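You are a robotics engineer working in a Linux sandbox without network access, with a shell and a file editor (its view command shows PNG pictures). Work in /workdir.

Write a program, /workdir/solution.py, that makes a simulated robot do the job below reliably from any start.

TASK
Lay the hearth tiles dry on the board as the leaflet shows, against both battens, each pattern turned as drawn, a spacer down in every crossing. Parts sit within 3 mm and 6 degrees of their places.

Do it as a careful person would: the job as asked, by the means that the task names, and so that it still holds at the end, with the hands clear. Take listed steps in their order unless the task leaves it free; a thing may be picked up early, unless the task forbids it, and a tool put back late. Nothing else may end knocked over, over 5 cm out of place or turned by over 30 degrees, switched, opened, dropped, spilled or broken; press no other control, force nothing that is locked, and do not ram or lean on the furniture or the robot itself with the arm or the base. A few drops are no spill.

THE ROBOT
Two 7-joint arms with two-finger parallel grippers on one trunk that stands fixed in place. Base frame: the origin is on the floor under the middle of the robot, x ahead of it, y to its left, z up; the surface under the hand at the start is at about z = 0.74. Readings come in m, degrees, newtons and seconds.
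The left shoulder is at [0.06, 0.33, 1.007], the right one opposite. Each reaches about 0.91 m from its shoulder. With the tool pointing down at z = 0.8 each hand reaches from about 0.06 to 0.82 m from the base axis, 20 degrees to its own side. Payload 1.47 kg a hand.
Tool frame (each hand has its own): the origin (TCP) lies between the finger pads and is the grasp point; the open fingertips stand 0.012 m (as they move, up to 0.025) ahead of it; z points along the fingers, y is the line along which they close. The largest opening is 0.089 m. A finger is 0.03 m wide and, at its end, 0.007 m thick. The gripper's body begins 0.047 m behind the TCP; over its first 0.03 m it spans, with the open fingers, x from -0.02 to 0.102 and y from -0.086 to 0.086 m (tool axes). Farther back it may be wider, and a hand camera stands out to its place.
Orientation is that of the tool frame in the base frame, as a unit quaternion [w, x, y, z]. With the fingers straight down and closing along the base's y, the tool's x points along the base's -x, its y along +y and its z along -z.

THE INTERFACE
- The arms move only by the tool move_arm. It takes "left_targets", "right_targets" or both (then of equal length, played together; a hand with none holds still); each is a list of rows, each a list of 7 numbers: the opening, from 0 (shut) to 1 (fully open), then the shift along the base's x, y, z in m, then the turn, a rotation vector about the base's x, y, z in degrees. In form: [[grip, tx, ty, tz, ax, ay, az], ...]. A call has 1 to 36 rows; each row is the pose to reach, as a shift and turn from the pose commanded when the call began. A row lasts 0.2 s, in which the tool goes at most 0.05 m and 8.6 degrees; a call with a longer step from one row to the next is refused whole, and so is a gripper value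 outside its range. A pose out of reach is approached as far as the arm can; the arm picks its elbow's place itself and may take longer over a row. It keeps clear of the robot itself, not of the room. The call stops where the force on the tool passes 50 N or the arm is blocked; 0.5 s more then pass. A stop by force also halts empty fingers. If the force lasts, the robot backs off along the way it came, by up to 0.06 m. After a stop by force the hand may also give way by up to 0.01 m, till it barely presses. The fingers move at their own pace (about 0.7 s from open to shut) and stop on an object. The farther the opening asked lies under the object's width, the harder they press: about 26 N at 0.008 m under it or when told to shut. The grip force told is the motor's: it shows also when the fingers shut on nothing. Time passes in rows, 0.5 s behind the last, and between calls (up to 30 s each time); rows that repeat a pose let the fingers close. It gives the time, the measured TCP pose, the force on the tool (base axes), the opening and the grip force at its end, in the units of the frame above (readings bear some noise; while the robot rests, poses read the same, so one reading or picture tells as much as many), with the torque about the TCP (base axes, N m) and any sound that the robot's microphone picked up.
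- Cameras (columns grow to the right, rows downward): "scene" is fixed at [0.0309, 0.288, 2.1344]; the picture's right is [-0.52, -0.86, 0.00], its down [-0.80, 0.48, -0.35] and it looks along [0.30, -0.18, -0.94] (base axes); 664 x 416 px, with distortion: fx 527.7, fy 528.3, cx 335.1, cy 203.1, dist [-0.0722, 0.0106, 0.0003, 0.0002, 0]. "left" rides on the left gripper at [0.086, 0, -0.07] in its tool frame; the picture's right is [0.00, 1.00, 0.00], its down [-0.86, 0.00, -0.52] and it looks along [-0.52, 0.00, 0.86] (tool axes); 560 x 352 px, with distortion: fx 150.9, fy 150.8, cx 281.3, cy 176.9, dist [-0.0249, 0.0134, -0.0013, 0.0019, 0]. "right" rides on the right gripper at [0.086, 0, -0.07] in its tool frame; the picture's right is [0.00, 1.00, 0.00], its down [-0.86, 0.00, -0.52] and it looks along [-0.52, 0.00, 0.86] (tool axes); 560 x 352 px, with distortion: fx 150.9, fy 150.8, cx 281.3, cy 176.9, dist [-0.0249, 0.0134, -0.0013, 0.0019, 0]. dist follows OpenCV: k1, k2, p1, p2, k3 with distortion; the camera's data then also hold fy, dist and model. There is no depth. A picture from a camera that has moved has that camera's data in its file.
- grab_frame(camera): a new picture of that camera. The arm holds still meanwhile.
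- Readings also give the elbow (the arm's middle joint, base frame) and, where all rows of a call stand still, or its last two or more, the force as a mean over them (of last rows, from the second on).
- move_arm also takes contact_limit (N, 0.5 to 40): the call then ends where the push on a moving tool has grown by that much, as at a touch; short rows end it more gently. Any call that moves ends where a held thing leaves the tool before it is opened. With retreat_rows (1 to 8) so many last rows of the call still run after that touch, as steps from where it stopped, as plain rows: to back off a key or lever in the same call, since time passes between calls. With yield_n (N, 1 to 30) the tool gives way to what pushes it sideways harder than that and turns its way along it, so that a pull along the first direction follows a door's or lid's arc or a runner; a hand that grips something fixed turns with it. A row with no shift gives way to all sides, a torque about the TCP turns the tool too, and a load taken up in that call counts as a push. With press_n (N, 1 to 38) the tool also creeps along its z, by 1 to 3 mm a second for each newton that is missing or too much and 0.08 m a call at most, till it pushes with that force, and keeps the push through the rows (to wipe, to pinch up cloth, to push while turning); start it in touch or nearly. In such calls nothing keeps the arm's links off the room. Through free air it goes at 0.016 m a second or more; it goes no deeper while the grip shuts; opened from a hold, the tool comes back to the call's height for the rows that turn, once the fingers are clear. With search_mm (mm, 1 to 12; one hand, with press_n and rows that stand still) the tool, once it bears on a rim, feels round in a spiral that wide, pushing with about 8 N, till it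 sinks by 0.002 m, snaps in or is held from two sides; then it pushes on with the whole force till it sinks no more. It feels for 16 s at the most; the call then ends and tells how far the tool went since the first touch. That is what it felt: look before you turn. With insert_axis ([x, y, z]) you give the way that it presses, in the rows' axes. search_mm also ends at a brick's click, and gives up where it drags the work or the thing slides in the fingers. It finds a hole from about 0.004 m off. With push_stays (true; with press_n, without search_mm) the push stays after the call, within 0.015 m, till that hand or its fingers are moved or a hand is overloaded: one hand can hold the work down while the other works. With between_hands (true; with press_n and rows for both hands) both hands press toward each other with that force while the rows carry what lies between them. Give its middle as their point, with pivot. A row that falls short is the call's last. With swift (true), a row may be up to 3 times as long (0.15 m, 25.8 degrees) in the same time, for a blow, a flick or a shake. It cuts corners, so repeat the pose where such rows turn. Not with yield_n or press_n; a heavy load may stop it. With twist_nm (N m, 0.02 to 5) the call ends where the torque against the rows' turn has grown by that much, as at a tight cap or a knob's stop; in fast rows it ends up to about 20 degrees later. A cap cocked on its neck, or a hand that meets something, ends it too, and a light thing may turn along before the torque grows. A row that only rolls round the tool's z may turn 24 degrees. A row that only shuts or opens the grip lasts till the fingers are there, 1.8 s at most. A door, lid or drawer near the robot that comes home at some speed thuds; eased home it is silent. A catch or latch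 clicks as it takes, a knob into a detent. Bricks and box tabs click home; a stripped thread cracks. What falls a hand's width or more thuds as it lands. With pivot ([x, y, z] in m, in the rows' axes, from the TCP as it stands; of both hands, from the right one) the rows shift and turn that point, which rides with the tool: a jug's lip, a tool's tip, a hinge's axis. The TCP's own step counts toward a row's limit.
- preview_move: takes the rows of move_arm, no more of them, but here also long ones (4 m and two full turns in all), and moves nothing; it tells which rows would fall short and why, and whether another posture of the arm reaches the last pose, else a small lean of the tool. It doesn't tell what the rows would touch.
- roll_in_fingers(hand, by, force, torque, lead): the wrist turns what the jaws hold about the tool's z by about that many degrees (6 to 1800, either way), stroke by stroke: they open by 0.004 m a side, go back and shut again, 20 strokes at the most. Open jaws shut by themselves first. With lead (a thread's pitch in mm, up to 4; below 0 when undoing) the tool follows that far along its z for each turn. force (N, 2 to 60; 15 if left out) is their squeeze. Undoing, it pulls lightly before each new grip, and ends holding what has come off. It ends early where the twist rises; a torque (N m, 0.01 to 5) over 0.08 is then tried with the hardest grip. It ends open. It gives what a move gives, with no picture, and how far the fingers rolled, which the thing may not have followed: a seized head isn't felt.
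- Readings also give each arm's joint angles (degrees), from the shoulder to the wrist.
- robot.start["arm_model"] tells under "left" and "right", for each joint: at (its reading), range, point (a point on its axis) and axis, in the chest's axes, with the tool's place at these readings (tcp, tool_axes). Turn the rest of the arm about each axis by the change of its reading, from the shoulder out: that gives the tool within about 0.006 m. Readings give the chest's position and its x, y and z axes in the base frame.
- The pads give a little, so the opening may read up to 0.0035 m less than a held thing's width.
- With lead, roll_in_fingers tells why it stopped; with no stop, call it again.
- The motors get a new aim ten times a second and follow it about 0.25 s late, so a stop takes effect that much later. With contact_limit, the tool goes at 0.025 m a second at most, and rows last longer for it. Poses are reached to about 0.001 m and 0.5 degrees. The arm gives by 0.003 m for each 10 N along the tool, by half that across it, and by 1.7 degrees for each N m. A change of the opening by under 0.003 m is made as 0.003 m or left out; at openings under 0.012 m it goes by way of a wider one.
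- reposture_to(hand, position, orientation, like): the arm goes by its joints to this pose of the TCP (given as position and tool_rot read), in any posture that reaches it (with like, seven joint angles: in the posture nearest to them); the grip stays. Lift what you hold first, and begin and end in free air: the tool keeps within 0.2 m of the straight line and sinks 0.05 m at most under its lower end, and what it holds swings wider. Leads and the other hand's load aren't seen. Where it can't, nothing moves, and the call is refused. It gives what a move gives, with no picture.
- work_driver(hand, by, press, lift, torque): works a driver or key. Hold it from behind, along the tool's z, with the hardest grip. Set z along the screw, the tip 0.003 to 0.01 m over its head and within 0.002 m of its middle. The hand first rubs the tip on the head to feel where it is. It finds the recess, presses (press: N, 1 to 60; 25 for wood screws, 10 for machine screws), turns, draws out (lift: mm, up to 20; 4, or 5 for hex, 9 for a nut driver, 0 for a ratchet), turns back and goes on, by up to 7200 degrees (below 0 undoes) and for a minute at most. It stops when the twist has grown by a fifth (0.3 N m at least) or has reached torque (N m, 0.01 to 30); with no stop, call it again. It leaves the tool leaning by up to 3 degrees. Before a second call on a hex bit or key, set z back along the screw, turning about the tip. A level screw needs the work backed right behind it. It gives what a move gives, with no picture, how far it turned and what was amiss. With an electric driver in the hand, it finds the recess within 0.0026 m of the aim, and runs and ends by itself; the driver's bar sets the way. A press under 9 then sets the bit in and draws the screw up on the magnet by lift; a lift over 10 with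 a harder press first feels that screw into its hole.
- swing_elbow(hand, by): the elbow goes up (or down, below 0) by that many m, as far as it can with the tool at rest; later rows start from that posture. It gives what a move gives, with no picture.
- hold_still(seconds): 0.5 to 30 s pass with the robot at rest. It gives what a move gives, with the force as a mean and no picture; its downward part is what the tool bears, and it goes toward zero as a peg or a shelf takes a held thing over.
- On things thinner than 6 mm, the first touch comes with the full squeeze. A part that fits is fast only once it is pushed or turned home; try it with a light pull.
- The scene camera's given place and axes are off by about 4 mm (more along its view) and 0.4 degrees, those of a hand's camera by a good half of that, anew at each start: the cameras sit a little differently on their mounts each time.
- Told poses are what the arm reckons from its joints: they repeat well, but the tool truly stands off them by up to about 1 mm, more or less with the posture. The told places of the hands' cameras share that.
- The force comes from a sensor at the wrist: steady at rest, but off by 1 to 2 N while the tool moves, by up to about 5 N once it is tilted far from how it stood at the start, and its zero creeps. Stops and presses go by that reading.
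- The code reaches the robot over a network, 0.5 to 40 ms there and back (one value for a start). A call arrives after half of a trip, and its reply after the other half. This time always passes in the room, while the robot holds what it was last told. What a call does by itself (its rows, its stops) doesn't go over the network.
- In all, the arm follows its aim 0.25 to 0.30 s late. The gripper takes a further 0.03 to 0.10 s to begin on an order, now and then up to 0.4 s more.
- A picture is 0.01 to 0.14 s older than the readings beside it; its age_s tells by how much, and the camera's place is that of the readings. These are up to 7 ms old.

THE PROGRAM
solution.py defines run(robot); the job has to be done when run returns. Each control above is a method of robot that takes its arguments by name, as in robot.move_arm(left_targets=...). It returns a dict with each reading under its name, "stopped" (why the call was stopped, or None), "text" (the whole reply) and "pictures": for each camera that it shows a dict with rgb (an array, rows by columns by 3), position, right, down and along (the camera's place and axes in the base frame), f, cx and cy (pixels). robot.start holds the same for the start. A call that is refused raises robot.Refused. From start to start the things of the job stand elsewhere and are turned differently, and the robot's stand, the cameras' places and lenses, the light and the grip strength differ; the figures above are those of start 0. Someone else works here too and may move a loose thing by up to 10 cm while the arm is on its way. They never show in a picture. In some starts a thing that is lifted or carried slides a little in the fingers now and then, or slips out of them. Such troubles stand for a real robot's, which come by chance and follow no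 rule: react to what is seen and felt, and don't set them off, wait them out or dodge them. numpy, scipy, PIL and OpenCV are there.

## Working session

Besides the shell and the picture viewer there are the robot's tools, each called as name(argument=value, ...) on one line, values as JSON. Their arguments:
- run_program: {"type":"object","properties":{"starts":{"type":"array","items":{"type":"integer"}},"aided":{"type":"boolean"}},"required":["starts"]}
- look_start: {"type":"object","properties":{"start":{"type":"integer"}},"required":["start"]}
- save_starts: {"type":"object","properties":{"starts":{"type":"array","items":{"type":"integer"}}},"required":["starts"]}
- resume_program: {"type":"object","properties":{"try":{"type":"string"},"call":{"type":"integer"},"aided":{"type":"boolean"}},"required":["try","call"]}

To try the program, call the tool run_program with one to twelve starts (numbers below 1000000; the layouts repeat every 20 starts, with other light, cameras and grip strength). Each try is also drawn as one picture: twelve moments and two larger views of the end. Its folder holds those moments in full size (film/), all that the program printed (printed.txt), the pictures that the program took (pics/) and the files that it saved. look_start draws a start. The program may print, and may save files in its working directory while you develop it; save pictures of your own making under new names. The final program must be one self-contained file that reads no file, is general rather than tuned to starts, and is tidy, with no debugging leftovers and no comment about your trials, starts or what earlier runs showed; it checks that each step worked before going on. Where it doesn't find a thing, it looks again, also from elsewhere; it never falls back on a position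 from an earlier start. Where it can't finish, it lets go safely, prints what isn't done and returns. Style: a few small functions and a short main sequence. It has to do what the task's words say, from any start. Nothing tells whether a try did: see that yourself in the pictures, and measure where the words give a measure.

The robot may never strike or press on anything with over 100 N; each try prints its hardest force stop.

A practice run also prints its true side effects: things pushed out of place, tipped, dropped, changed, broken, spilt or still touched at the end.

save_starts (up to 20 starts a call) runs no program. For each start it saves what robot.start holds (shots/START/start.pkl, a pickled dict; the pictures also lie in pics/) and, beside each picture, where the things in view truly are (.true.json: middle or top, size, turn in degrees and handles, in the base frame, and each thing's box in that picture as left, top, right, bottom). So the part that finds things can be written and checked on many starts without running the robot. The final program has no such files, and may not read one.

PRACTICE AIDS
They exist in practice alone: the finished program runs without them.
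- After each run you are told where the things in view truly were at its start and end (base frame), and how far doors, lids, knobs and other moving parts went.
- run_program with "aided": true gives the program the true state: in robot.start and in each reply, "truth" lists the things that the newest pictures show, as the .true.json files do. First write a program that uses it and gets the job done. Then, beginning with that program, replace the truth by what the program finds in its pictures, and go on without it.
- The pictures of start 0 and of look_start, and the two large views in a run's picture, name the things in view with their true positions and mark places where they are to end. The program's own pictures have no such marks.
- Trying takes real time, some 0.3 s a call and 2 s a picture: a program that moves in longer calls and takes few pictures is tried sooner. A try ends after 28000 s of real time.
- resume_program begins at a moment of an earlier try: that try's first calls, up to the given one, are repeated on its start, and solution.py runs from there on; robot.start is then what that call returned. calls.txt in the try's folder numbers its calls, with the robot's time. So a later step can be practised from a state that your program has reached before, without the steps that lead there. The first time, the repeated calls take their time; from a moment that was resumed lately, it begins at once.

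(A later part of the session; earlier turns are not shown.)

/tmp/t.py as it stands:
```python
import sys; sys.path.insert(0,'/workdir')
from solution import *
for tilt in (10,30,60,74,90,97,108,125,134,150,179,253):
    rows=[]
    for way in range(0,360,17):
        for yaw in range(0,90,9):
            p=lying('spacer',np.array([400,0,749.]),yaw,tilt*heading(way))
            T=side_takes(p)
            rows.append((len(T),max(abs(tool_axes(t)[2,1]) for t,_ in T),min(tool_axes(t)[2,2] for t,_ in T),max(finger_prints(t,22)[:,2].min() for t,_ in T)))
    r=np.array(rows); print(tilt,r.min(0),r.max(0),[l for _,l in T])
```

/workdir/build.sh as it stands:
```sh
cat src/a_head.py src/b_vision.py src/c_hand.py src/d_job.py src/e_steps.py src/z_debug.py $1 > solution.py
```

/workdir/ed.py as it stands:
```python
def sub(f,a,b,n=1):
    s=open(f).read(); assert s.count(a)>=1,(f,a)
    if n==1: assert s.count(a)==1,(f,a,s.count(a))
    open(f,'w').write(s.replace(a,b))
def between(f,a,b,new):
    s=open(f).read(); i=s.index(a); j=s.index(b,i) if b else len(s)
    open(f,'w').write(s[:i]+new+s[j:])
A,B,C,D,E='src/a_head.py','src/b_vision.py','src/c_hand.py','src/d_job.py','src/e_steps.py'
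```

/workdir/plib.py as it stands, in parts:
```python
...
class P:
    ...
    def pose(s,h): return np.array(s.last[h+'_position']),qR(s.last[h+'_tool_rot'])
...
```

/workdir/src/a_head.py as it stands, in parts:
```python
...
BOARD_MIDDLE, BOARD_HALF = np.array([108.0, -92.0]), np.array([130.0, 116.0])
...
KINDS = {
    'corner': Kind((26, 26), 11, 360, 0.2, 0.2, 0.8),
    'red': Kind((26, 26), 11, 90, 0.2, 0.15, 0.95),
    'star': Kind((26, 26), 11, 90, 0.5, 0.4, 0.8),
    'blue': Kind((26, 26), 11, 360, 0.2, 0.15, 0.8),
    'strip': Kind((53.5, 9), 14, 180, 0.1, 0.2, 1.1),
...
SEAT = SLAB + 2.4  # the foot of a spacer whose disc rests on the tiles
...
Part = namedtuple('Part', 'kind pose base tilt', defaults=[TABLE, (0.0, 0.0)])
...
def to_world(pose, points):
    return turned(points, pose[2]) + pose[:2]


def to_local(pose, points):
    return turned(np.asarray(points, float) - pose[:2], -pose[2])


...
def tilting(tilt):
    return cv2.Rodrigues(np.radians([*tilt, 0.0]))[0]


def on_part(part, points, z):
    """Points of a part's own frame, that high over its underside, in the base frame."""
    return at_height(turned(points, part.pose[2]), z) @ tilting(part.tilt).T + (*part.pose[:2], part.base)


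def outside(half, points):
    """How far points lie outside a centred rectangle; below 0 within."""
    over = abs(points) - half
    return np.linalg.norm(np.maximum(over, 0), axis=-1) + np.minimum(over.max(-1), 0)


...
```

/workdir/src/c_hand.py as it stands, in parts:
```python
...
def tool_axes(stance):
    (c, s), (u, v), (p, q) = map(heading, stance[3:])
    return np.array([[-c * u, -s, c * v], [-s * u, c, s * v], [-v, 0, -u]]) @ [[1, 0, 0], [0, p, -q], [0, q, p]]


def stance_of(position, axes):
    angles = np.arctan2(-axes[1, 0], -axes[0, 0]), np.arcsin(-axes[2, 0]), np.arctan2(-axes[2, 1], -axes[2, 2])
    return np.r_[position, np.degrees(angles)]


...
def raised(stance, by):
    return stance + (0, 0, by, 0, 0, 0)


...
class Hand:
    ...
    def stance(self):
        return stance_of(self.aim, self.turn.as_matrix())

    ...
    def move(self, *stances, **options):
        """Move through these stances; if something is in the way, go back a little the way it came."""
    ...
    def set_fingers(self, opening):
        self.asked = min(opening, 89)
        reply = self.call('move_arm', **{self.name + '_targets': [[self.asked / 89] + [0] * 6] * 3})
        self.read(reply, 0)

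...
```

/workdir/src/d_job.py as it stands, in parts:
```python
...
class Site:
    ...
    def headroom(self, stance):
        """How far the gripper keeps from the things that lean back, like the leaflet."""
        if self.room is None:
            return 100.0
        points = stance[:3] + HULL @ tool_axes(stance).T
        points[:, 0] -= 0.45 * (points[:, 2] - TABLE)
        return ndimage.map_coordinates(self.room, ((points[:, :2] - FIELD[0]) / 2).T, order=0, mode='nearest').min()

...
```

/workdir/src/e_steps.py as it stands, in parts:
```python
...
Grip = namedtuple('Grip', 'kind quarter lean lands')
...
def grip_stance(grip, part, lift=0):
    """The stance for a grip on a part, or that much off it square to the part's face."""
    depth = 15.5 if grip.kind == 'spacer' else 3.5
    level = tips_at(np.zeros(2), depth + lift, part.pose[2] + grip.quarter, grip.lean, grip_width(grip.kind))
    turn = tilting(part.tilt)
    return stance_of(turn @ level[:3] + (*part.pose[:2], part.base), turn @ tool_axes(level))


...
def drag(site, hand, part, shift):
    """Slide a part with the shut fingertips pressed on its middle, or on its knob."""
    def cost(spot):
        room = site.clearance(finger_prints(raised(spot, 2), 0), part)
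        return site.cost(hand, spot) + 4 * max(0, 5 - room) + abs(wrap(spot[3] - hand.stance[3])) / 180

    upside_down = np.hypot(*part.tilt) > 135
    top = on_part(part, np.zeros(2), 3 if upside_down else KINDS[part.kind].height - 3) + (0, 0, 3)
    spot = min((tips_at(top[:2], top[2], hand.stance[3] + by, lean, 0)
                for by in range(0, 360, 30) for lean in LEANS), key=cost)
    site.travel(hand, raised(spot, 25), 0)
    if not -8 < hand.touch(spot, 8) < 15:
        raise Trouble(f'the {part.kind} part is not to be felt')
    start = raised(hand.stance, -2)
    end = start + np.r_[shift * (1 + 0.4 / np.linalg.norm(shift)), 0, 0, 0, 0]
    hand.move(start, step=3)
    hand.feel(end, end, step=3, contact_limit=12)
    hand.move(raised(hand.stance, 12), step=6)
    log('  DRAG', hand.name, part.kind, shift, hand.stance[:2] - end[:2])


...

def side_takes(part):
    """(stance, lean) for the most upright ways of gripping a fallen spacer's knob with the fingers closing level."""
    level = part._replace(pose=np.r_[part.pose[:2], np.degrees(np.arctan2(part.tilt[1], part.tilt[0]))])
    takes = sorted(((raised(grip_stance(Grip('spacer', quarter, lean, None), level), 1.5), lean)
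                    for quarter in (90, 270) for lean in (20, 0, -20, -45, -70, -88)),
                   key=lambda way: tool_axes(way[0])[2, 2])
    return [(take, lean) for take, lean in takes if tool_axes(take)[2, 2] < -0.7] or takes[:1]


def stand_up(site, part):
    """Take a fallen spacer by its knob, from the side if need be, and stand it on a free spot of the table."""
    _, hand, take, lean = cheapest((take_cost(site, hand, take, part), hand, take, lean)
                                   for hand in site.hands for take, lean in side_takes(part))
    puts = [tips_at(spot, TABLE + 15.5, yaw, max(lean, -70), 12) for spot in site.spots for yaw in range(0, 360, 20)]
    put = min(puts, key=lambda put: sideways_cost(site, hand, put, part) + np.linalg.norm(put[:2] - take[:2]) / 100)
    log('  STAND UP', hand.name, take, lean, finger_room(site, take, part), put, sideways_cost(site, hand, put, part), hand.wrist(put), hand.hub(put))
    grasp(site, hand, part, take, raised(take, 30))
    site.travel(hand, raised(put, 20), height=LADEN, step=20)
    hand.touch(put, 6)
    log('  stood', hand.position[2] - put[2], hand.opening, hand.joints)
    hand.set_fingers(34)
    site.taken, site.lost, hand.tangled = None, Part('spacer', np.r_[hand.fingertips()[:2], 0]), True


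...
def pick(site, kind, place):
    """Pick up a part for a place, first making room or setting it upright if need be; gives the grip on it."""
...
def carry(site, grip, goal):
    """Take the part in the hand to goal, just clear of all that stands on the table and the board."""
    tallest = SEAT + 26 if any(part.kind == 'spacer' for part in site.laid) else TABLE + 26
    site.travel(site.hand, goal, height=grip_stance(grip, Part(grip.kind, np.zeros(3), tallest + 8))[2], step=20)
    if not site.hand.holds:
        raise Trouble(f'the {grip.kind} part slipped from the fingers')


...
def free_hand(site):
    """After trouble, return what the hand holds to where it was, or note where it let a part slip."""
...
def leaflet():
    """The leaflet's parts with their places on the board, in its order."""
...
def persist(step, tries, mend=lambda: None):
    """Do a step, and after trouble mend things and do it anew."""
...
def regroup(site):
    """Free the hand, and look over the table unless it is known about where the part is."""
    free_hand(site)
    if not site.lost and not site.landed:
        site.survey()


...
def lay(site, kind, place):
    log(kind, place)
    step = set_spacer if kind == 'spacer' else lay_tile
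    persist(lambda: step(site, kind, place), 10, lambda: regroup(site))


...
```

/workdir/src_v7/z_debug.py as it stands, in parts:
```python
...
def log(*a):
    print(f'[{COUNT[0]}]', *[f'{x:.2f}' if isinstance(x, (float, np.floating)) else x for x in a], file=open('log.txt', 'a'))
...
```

```bash
cd /workdir && cat > /tmp/e2.py <<'EOF'
from ed import *
between(E,'def side_takes(part):','def stand_up(','''def side_takes(part):
    """(stance, lean) for the most upright ways of gripping a fallen spacer's knob."""
    if uprightness(part) < 0.5:  # however it has rolled, the fingers are to close level
        part = part._replace(pose=np.r_[part.pose[:2], np.degrees(np.arctan2(part.tilt[1], part.tilt[0]))])
    takes = sorted(((raised(grip_stance(Grip('spacer', quarter, lean, None), part), 1.5), lean)
                    for quarter in range(0, 360, 90) for lean in (20, 0, -20, -45, -70, -88)),
                   key=lambda way: tool_axes(way[0])[2, 2])
    return [(take, lean) for take, lean in takes if tool_axes(take)[2, 2] < -0.7] or takes[:1]


''')
sub(E,'''    upside_down = np.hypot(*part.tilt) > 135
    top = on_part(part, np.zeros(2), 3 if upside_down else KINDS[part.kind].height - 3) + (0, 0, 3)
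''','''    top = on_part(part, np.zeros(2), KINDS[part.kind].height - 3 if uprightness(part) > -0.7 else 3) + (0, 0, 3)
''')
sub(A,'''def outside(half, points):''','''def uprightness(part):
    """1 for a part that stands, 0 for one on its side, -1 for one on its head."""
    return tilting(part.tilt)[2, 2]


def outside(half, points):''')
sub(C,'''    angles = np.arctan2(-axes[1, 0], -axes[0, 0]), np.arcsin(-axes[2, 0]), np.arctan2(-axes[2, 1], -axes[2, 2])
''','''    angles = np.arctan2(-axes[[1, 2, 2], [0, 0, 1]], (-axes[0, 0], np.hypot(*axes[:2, 0]), -axes[2, 2]))
''')
EOF
PYTHONPATH=. python /tmp/e2.py; python - <<'EOF'
from ed import *
sub(C,'''    angles = np.arctan2(-axes[[1, 2, 2], [0, 0, 1]], (-axes[0, 0], np.hypot(*axes[:2, 0]), -axes[2, 2]))
    return np.r_[position, np.degrees(angles)]
''','''    yaw, roll = np.arctan2(-axes[1, 0], -axes[0, 0]), np.arctan2(-axes[2, 1], -axes[2, 2])
    return np.r_[position, np.degrees([yaw, np.arcsin(-axes[2, 0].clip(-1, 1)), roll])]
''')
EOF
sh build.sh; python /tmp/t.py
cat > src/x_spin.py <<'EOF'

RNG = np.random.default_rng()
def lay_all(site):
    place = np.array([53.6, -53.6, 0.0])
    for n in range(14):
        log('ROUND', n)
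        def step():
            grip = pick(site, 'spacer', place)
            hand = site.hand
            for _ in range(60):
                spot = to_world(site.board, BOARD_MIDDLE + RNG.uniform((-220, -230), (220, 60)))
                mid = np.r_[spot, grip_stance(grip, Part('spacer', np.zeros(3), SEAT + 34))[2], hand.stance[3] + RNG.uniform(-60, 60), hand.stance[4:]]
                if site.cost(hand, mid) < 8 and spot[0] > 290 and site.headroom(mid) > 60: break
            carry(site, grip, mid)
            hand.set_fingers(26); hand.move(raised(hand.stance, 25)); hand.set_fingers(2)
            log('  DROPPED at', to_local(site.board, mid[:2]))
            free_hand(site)
        persist(step, 10, lambda: regroup(site))
    log('ALL ROUNDS')
def check_all(site): pass
EOF
sh build.sh src/x_spin.py
```

```text
10 [ 13.     0.12  -0.98 752.07] [ 14.     0.17  -0.98 754.94] [0, 0, 0, 0, -20, 20, -20, 20, 20, -20, 20, -20, -45, -45]
30 [ 10.     0.35  -0.98 750.02] [ 13.     0.5   -0.93 756.66] [-20, 20, -45, 0, 0, 0, 0, -20, 20, 20, -20, -70]
60 [  3.     0.    -0.98 744.55] [  6.     0.71  -0.79 755.33] [-70, -45, -88, -20, 20]
74 [  3.    0.   -1.  753.8] [  3.    0.   -1.  753.8] [-70, -88, -45]
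90 [  3.     0.    -1.   750.53] [  3.     0.    -1.   750.53] [-88, -70, -45]
97 [  2.     0.    -0.99 746.93] [  2.     0.    -0.99 746.93] [-88, -70]
108 [  2.     0.    -0.94 741.41] [  2.     0.    -0.94 741.41] [-88, -70]
125 [  1.    0.   -0.8 733.6] [  1.    0.   -0.8 733.6] [-88]
134 [  1.     0.    -0.69 730.02] [  1.     0.    -0.69 730.02] [-88]
150 [  1.     0.    -0.47 724.96] [  1.     0.    -0.47 724.96] [-88]
179 [  1.     0.     0.02 720.86] [  1.     0.     0.02 720.86] [-88]
253 [  2.     0.    -0.95 741.9 ] [  2.     0.    -0.95 741.9 ] [-88, -70]
```

```bash
cd /workdir && python - <<'EOF'
from ed import *
sub('src/x_spin.py','''    place = np.array([53.6, -53.6, 0.0])
''','''    place = np.array([53.6, -53.6, 0.0])
    for kind, at in list(leaflet())[:8]: lay(site, kind, at)
''')
EOF
sh build.sh src/x_spin.py
```

```text
(no output)
```

run_program(starts=[85,88,93,84])

```text
start 85: the program ran to its end; ended at 1862 s after 912 calls; force stops 0; side effects: none; picture: runs/059_start85/film.png
truly, at the start (base frame, m): tile layout board middle [0.486, -0.124, 0.75], turned -89.0 degrees; black and red corner tile middle [0.501, 0.237, 0.745], turned -178.0 degrees; plain red tile middle [0.324, 0.033, 0.745], turned -2.0 degrees; plain red tile middle [0.385, -0.38, 0.745], turned 70.0 degrees; black and red corner tile middle [0.372, -0.3, 0.745], turned 2.0 degrees; beige star tile middle [0.567, -0.402, 0.745], turned 19.0 degrees; blue half rosette tile middle [0.59, 0.064, 0.745], turned 43.0 degrees; blue half rosette tile middle [0.47, -0.302, 0.745], turned -2.0 degrees; beige star tile middle [0.378, 0.193, 0.745], turned -63.0 degrees; black and red corner tile middle [0.478, 0.132, 0.745], turned 62.0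 degrees; plain red tile middle [0.71, 0.124, 0.745], turned -1.0 degrees; plain red tile middle [0.474, -0.406, 0.745], turned 29.0 degrees; black and red corner tile middle [0.582, -0.315, 0.745], turned -97.0 degrees; green tile spacer middle [0.336, -0.062, 0.753], turned -99.0 degrees; green tile spacer middle [0.269, -0.125, 0.753], turned -116.0 degrees; green tile spacer middle [0.254, 0.037, 0.753], turned 5.0 degrees
truly, at the end (base frame, m): tile layout board middle [0.486, -0.124, 0.75], turned -89.0 degrees; black and red corner tile middle [0.501, 0.237, 0.745], turned -178.0 degrees; plain red tile middle [0.551, -0.096, 0.758], turned 1.0 degrees; plain red tile middle [0.385, -0.38, 0.745], turned 70.0 degrees; black and red corner tile middle [0.553, -0.207, 0.758], turned -179.0 degrees; beige star tile middle [0.498, -0.208, 0.758], turned 91.0 degrees; blue half rosette tile middle [0.497, -0.152, 0.758], turned 91.0 degrees; blue half rosette tile middle [0.496, -0.096, 0.758], turned -89.0 degrees; beige star tile middle [0.495, -0.042, 0.758], turned -89.0 degrees; black and red corner tile middle [0.55, -0.041, 0.758], turned -89.0 degrees; plain red tile middle [0.71, 0.124, 0.745], turned -1.0 degrees; plain red tile middle [0.552, -0.151, 0.758], turned 91.0 degrees; black and red corner tile middle [0.582, -0.315, 0.745], turned -97.0 degrees; green tile spacer middle [0.456, -0.383, 0.753], turned 38.0 degrees; green tile spacer middle [0.269, -0.125, 0.753], turned -116.0 degrees; green tile spacer middle [0.254, 0.037, 0.753], turned 5.0 degrees

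start 88: the program ran to its end; ended at 1422 s after 722 calls; force stops 0; side effects: none; picture: runs/059_start88/film.png
truly, at the start (base frame, m): tile layout board middle [0.615, 0.09, 0.75], turned -90.0 degrees; black and red corner tile middle [0.587, 0.434, 0.745], turned -157.0 degrees; plain red tile middle [0.502, 0.267, 0.745], turned 174.0 degrees; plain red tile middle [0.505, -0.197, 0.745], turned 11.0 degrees; black and red corner tile middle [0.497, -0.096, 0.745], turned -5.0 degrees; beige star tile middle [0.687, -0.207, 0.745], turned -25.0 degrees; blue half rosette tile middle [0.726, 0.298, 0.745], turned -105.0 degrees; blue half rosette tile middle [0.596, -0.086, 0.745], turned -167.0 degrees; beige star tile middle [0.445, 0.446, 0.745], turned 163.0 degrees; black and red corner tile middle [0.606, 0.298, 0.745], turned -61.0 degrees; plain red tile middle [0.764, 0.46, 0.745], turned 76.0 degrees; plain red tile middle [0.584, -0.176, 0.745], turned -4.0 degrees; black and red corner tile middle [0.697, -0.094, 0.745], turned -7.0 degrees; green tile spacer middle [0.402, 0.271, 0.753], turned -67.0 degrees; green tile spacer middle [0.47, 0.129, 0.753], turned -81.0 degrees; green tile spacer middle [0.446, 0.228, 0.753], turned 87.0 degrees
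truly, at the end (base frame, m): tile layout board middle [0.615, 0.09, 0.75], turned -90.0 degrees; black and red corner tile middle [0.587, 0.434, 0.745], turned -157.0 degrees; plain red tile middle [0.681, 0.115, 0.758], turned 180.0 degrees; plain red tile middle [0.505, -0.197, 0.745], turned 11.0 degrees; black and red corner tile middle [0.681, 0.006, 0.758], turned 180.0 degrees; beige star tile middle [0.626, 0.006, 0.758], turned 0.0 degrees; blue half rosette tile middle [0.627, 0.115, 0.758], turned -90.0 degrees; blue half rosette tile middle [0.626, 0.061, 0.758], turned 90.0 degrees; beige star tile middle [0.624, 0.17, 0.758], turned 90.0 degrees; black and red corner tile middle [0.68, 0.171, 0.758], turned -90.0 degrees; plain red tile middle [0.764, 0.46, 0.745], turned 76.0 degrees; plain red tile middle [0.681, 0.061, 0.758], turned 0.0 degrees; black and red corner tile middle [0.697, -0.094, 0.745], turned -7.0 degrees; green tile spacer middle [0.402, 0.271, 0.753], turned -67.0 degrees; green tile spacer middle [0.585, -0.116, 0.749], turned 134.0 degrees; green tile spacer middle [0.446, 0.228, 0.753], turned 87.0 degrees

start 93: the program ran to its end; ended at 1491 s after 772 calls; force stops 4, the hardest at 58 N; side effects: none; picture: runs/059_start93/film.png
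truly, at the start (base frame, m): tile layout board middle [0.465, 0.04, 0.75], turned -90.0 degrees; black and red corner tile middle [0.453, 0.302, 0.745], turned -94.0 degrees; plain red tile middle [0.367, 0.231, 0.745], turned -4.0 degrees; plain red tile middle [0.352, -0.23, 0.745], turned 47.0 degrees; black and red corner tile middle [0.378, -0.14, 0.745], turned 11.0 degrees; beige star tile middle [0.571, -0.249, 0.745], turned 72.0 degrees; blue half rosette tile middle [0.581, 0.218, 0.745], turned -73.0 degrees; blue half rosette tile middle [0.453, -0.141, 0.745], turned -176.0 degrees; beige star tile middle [0.428, 0.399, 0.745], turned -153.0 degrees; black and red corner tile middle [0.472, 0.219, 0.745], turned -91.0 degrees; plain red tile middle [0.63, 0.332, 0.745], turned 21.0 degrees; plain red tile middle [0.464, -0.237, 0.745], turned -34.0 degrees; black and red corner tile middle [0.55, -0.168, 0.745], turned -163.0 degrees; green tile spacer middle [0.273, 0.161, 0.753], turned -79.0 degrees; green tile spacer middle [0.302, 0.076, 0.753], turned -114.0 degrees; green tile spacer middle [0.3, 0.006, 0.753], turned 153.0 degrees
truly, at the end (base frame, m): tile layout board middle [0.465, 0.04, 0.75], turned -90.0 degrees; black and red corner tile middle [0.453, 0.302, 0.745], turned -94.0 degrees; plain red tile middle [0.531, 0.067, 0.758], turned 0.0 degrees; plain red tile middle [0.282, -0.258, 0.745], turned 47.0 degrees; black and red corner tile middle [0.385, -0.149, 0.745], turned 4.0 degrees; beige star tile middle [0.466, -0.08, 0.758], turned 87.0 degrees; blue half rosette tile middle [0.476, 0.067, 0.758], turned -90.0 degrees; blue half rosette tile middle [0.476, 0.013, 0.758], turned 90.0 degrees; beige star tile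 middle [0.477, 0.122, 0.758], turned -180.0 degrees; black and red corner tile middle [0.531, 0.122, 0.758], turned -90.0 degrees; plain red tile middle [0.63, 0.332, 0.745], turned 21.0 degrees; plain red tile middle [0.531, 0.013, 0.758], turned 0.0 degrees; black and red corner tile middle [0.528, -0.046, 0.758], turned -174.0 degrees; green tile spacer middle [0.273, 0.161, 0.753], turned -79.0 degrees; green tile spacer middle [0.613, -0.11, 0.753], turned -76.0 degrees; green tile spacer middle [0.295, 0.004, 0.753], turned 158.0 degrees
Stopped, as the left hand fell short. Not done: spacer, spacer, spacer, corner, red, red, corner, spacer, spacer, spacer, strip, strip, the last check.

start 84: the program ran to its end; ended at 1453 s after 735 calls; force stops 0; side effects: none; picture: runs/059_start84/film.png
truly, at the start (base frame, m): tile layout board middle [0.585, -0.06, 0.75], turned -86.0 degrees; black and red corner tile middle [0.551, 0.265, 0.745], turned -23.0 degrees; plain red tile middle [0.465, 0.173, 0.745], turned -4.0 degrees; plain red tile middle [0.483, -0.334, 0.745], turned -113.0 degrees; black and red corner tile middle [0.467, -0.246, 0.745], turned -2.0 degrees; beige star tile middle [0.794, -0.383, 0.745], turned 20.0 degrees; blue half rosette tile middle [0.65, 0.155, 0.745], turned -115.0 degrees; blue half rosette tile middle [0.573, -0.293, 0.745], turned -5.0 degrees; beige star tile middle [0.453, 0.286, 0.745], turned 179.0 degrees; black and red corner tile middle [0.545, 0.157, 0.745], turned -82.0 degrees; plain red tile middle [0.661, 0.317, 0.745], turned -70.0 degrees; plain red tile middle [0.684, -0.356, 0.745], turned 144.0 degrees; black and red corner tile middle [0.685, -0.259, 0.745], turned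 -6.0 degrees; green tile spacer middle [0.427, 0.099, 0.753], turned -80.0 degrees; green tile spacer middle [0.355, 0.03, 0.753], turned 42.0 degrees; green tile spacer middle [0.35, -0.024, 0.753], turned -93.0 degrees
truly, at the end (base frame, m): tile layout board middle [0.585, -0.06, 0.75], turned -86.0 degrees; black and red corner tile middle [0.551, 0.265, 0.745], turned -23.0 degrees; plain red tile middle [0.465, 0.173, 0.745], turned -4.0 degrees; plain red tile middle [0.653, -0.083, 0.758], turned -86.0 degrees; black and red corner tile middle [0.467, -0.246, 0.745], turned -2.0 degrees; beige star tile middle [0.602, -0.143, 0.758], turned 94.0 degrees; blue half rosette tile middle [0.593, -0.033, 0.758], turned -86.0 degrees; blue half rosette tile middle [0.599, -0.088, 0.758], turned 94.0 degrees; beige star tile middle [0.59, 0.022, 0.758], turned -176.0 degrees; black and red corner tile middle [0.645, 0.026, 0.758], turned -86.0 degrees; plain red tile middle [0.661, 0.317, 0.745], turned -70.0 degrees; plain red tile middle [0.649, -0.029, 0.758], turned -176.0 degrees; black and red corner tile middle [0.657, -0.139, 0.758], turned -176.0 degrees; green tile spacer middle [0.427, 0.099, 0.753], turned -80.0 degrees; green tile spacer middle [0.369, 0.025, 0.753], turned 43.0 degrees; green tile spacer middle [0.35, -0.024, 0.753], turned -93.0 degrees
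```

```bash
cd /workdir && for s in 93; do echo == $s; sed -n '/ROUND 0/,$p' runs/059*$s/log.txt | grep -v "CHECK\|LAID\|SEATED\|insert 0\|survey\|gauge\|  board \|choice\|crossing\|residuals\|find_board" | cut -c1-210; done
```

```text
== 93
[345] ROUND 0
[356]   DROPPED at [ 198.58 -195.26]
[356] ROUND 1
[362]   lies [(0.09, [363.0, -49.0, 765.0], 18, 2)] []
[369]   DROPPED at [ -68.7  -191.59]
[369] ROUND 2
[375]   lies [(0.07, [365.0, 217.0, 752.0], 56, 1)] []
[382]   DROPPED at [239.4  -40.01]
[382] ROUND 3
[388]   lies [(0.06, [489.0, -134.0, 749.0], 280, 109)] []
[394]   lies [(0.08, [489.0, -134.0, 749.0], 278, 108)] []
[394]   STAND UP right [ 466.27 -136.81  769.82    8.15   20.4    -0.  ] -88 3.63 [ 461.84 -259.6   775.5   260.    -70.      0.  ] 18.55 109.94 [ 361.53 -158.18 -147.02]
[401]   stood 2.40 12.00 [-6.1, 30.9, -15.0, 132.5, 77.9, 80.7, -163.8]
[403]   UNFOLD right [-6.1, -39.2, -9.8, 146.3, -6.7, 72.7, -131.6]
[410]   lies [(0.1, [465.0, -239.0, 752.0], -9, 2)] []
[418]   DROPPED at [ 156.5  -196.21]
[418] ROUND 4
[424]   lies [(0.09, [361.0, -6.0, 765.0], 24, 2)] []
[431] STOP stopped in row 9 (left hand): the held thing left the tool; the commanded pose is now the measured one
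[431] TROUBLE a part slipped from the left hand
[437]   lies [(0.08, [312.0, 25.0, 750.0], 249, 105)] []
[443]   lies [(0.17, [312.0, 25.0, 749.0], -18, 84)] []
[448]   DRAG left spacer [ 0. 26.] [-0.45  0.03]
[455]   lies [(0.09, [311.0, 25.0, 750.0], 251, 103)] []
[461]   lies [(0.14, [312.0, 25.0, 749.0], 247, 111)] []
[468]   DRAG right spacer [-11.31  11.31] [ 0.07 -0.43]
[475]   lies [(0.16, [310.0, 26.0, 749.0], 98, 80)] []
[475]   STAND UP right [321.15  25.81 778.62 179.6   -7.75   0.  ] -88 -4.70 [ 461.84 -259.6   775.5   260.    -70.      0.  ] 18.55 109.94 [ 361.53 -158.18 -147.02]
[480] STOP stopped in row 13 (right hand): the held thing left the tool; the commanded pose is now the measured one
[480] TROUBLE a part slipped from the right hand
[486]   lies [(0.11, [377.0, -100.0, 752.0], 66, 176)] []
[491]   DRAG right spacer [ -4.14 -15.45] [-0.11  0.25]
[498]   lies [(0.09, [373.0, -115.0, 753.0], 261, 178)] []
[503]   DRAG right spacer [16.  0.] [0.03 0.16]
[510]   lies [(0.1, [389.0, -114.0, 753.0], 296, 177)] []
[510]   STAND UP right [ 365.76 -101.87  740.01  -26.77   88.95   -0.  ] -88 -46.33 [ 461.84 -259.6   775.5   260.    -70.      0.  ] 18.55 109.94 [ 361.53 -158.18 -147.02]
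[511] STOP stopped in row 26 (right hand): the force on the tool passed its limit at 56 N (the readings are from after th
[512] TROUBLE the right hand met something
[518]   lies [(0.08, [389.0, -114.0, 753.0], -3, 179)] []
[522]   SHORT right [0.1 1.7 3.1] [50.3, 7.7, -17.8, 141.3, 4.4, 31.4, -81.8]
[523]   PRESSED [-0.8, 1.9, 10.6] None [ 407.6 -113.2  790.6]
[524]   SHORT right [-1.  -1.6 -3.4] [50.1, 6.5, -18.0, 141.6, 3.4, 32.4, -81.4]
[525]   DRAG right spacer [16.  0.] [ 0.24 -0.06]
[532]   lies [(0.08, [400.0, -114.0, 753.0], -3, 179)] []
[537]   DRAG right spacer [16.  0.] [-0.17  0.1 ]
[544]   lies [(0.09, [415.0, -114.0, 753.0], 308, 179)] []
[544]   STAND UP left [ 392.03 -124.51  739.51 -154.81   89.05 -180.  ] -88 -45.62 [ 526.04 -164.    775.5   180.    -70.      0.  ] 24.22 226.67 [ 233.93 -494.   -147.02]
[547]   PRESSED [6.1, 7.9, 19.8] None [381.5  32.1 873.8]
[548] TROUBLE the left hand met something
[554]   lies [(0.08, [415.0, -114.0, 752.0], 140, 183)] []
[561]   DRAG right spacer [16.  0.] [-0.03  0.05]
[568]   lies [(0.08, [432.0, -113.0, 754.0], 321, 178)] []
[573]   DRAG right spacer [16.  0.] [-0.19  0.11]
[580]   lies [(0.09, [448.0, -113.0, 753.0], 176, 181)] []
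[580]   STAND UP right [ 431.17 -132.49  740.01 -131.14   89.45  180.  ] -88 -44.48 [ 461.84 -259.6   775.5   260.    -70.      0.  ] 18.55 109.94 [ 361.53 -158.18 -147.02]
[581]   SHORT right [ 21.35 -16.41   3.01] [19.3, 82.2, 2.2, 24.9, 7.2, 145.5, -44.5]
[582] TROUBLE the right hand fell short
[583]   UNFOLD right [16.0, -44.0, -26.9, 145.8, -19.1, 75.8, -119.3]
[590]   lies [(0.09, [448.0, -113.0, 753.0], -3, 180)] []
[595]   DRAG right spacer [16.  0.] [0.37 0.34]
[602]   lies [(0.08, [466.0, -112.0, 753.0], -5, 180)] []
[607]   DRAG right spacer [16.  0.] [-0.08  0.15]
[614]   lies [(0.08, [481.0, -112.0, 753.0], 104, 180)] []
[614]   STAND UP right [ 459.67  -98.6   738.87  148.48   88.28 -180.  ] -88 -46.84 [ 461.84 -259.6   775.5   260.    -70.      0.  ] 18.55 109.94 [ 361.53 -158.18 -147.02]
[615] STOP stopped in row 28 (right hand): the force on the tool passed its limit at 53 N (the readings are from after th
[616] TROUBLE the right hand met something
[622]   lies [(0.08, [481.0, -112.0, 752.0], 72, 181)] []
[627]   DRAG right spacer [16.  0.] [0.02 0.18]
[634]   lies [(0.09, [497.0, -111.0, 752.0], 83, 182)] []
[639]   DRAG right spacer [16.  0.] [-0.23  0.4 ]
[646]   lies [(0.09, [514.0, -111.0, 753.0], 24, 179)] []
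[646]   STAND UP right [ 521.84 -135.17  739.19  -71.84   88.7   180.  ] -88 -46.27 [ 461.84 -259.6   775.5   260.    -70.      0.  ] 18.55 109.94 [ 361.53 -158.18 -147.02]
[647] STOP stopped in row 17 (right hand): the arm was blocked; the commanded pose is now the measured one
[648] TROUBLE the right hand met something
[654]   lies [(0.09, [514.0, -111.0, 753.0], 103, 179)] []
[659]   DRAG right spacer [16.  0.] [0.17 0.05]
[666]   lies [(0.09, [531.0, -110.0, 753.0], 0, 181)] []
[671]   DRAG right spacer [16.  0.] [-0.16  0.21]
[678]   lies [(0.08, [547.0, -110.0, 753.0], 52, 180)] []
[678]   STAND UP right [ 560.94 -131.47  738.9   -57.02   88.48 -180.  ] -88 -46.92 [ 545.84 -187.6   775.5   260.    -70.      0.  ] 19.39 116.34 [ 445.53  -86.18 -147.02]
[679] STOP stopped in row 24 (right hand): the force on the tool passed its limit at 52 N (the readings are from after th
[680] STOP stopped in row 4 (right hand): the force on the tool passed its limit at 58 N (the readings are from after the
[680] TROUBLE the right hand met something
[681]   SHORT right [ 1.78 -0.51  2.7 ] [31.8, 2.1, -11.5, 140.5, -2.2, 35.9, -79.9]
[687]   lies [(0.08, [547.0, -110.0, 753.0], 26, 180)] []
[693]   DRAG right spacer [16.  0.] [-0.06 -0.16]
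[703]   lies [(0.08, [563.0, -109.0, 752.0], 0, 181)] []
[708]   DRAG right spacer [16.  0.] [0.09 0.09]
[718]   lies [(0.08, [580.0, -109.0, 752.0], 157, 180)] []
[718]   STAND UP left [599.49 -92.11 738.21  39.84  88.47 180.  ] -88 -48.98 [ 526.04 -164.    775.5   180.    -70.      0.  ] 24.22 226.67 [ 233.93 -494.   -147.02]
[722]   SHORT left [-130.49  250.21   83.2 ] [78.0, -116.0, -119.7, 146.2, -175.6, 8.6, -88.6]
[723] TROUBLE the left hand fell short
[724]   UNFOLD left [55.8, -69.9, -47.3, 142.2, -44.2, 96.7, -91.1]
[731]   lies [(0.08, [580.0, -111.0, 752.0], -1, 179)] []
[738]   DRAG right spacer [16.  0.] [-0.03  0.26]
[746]   lies [(0.09, [596.0, -108.0, 752.0], 149, 179)] []
[752]   DRAG right spacer [16.  0.] [-0.21  0.14]
[760]   lies [(0.09, [613.0, -107.0, 752.0], 89, 180)] []
[760]   STAND UP left [ 638.44 -105.06  738.29    5.49   88.32 -180.  ] -88 -48.62 [ 526.04 -164.    775.5   180.    -70.      0.  ] 24.22 226.67 [ 233.93 -494.   -147.02]
[763]   SHORT left [-134.01  226.73   74.03] [40.1, 82.1, -6.9, 25.7, -42.1, 152.0, -93.2]
[764] TROUBLE the left hand fell short
[765]   UNFOLD left [1.4, -40.1, -15.9, 146.3, -10.5, 73.1, -127.7]
```

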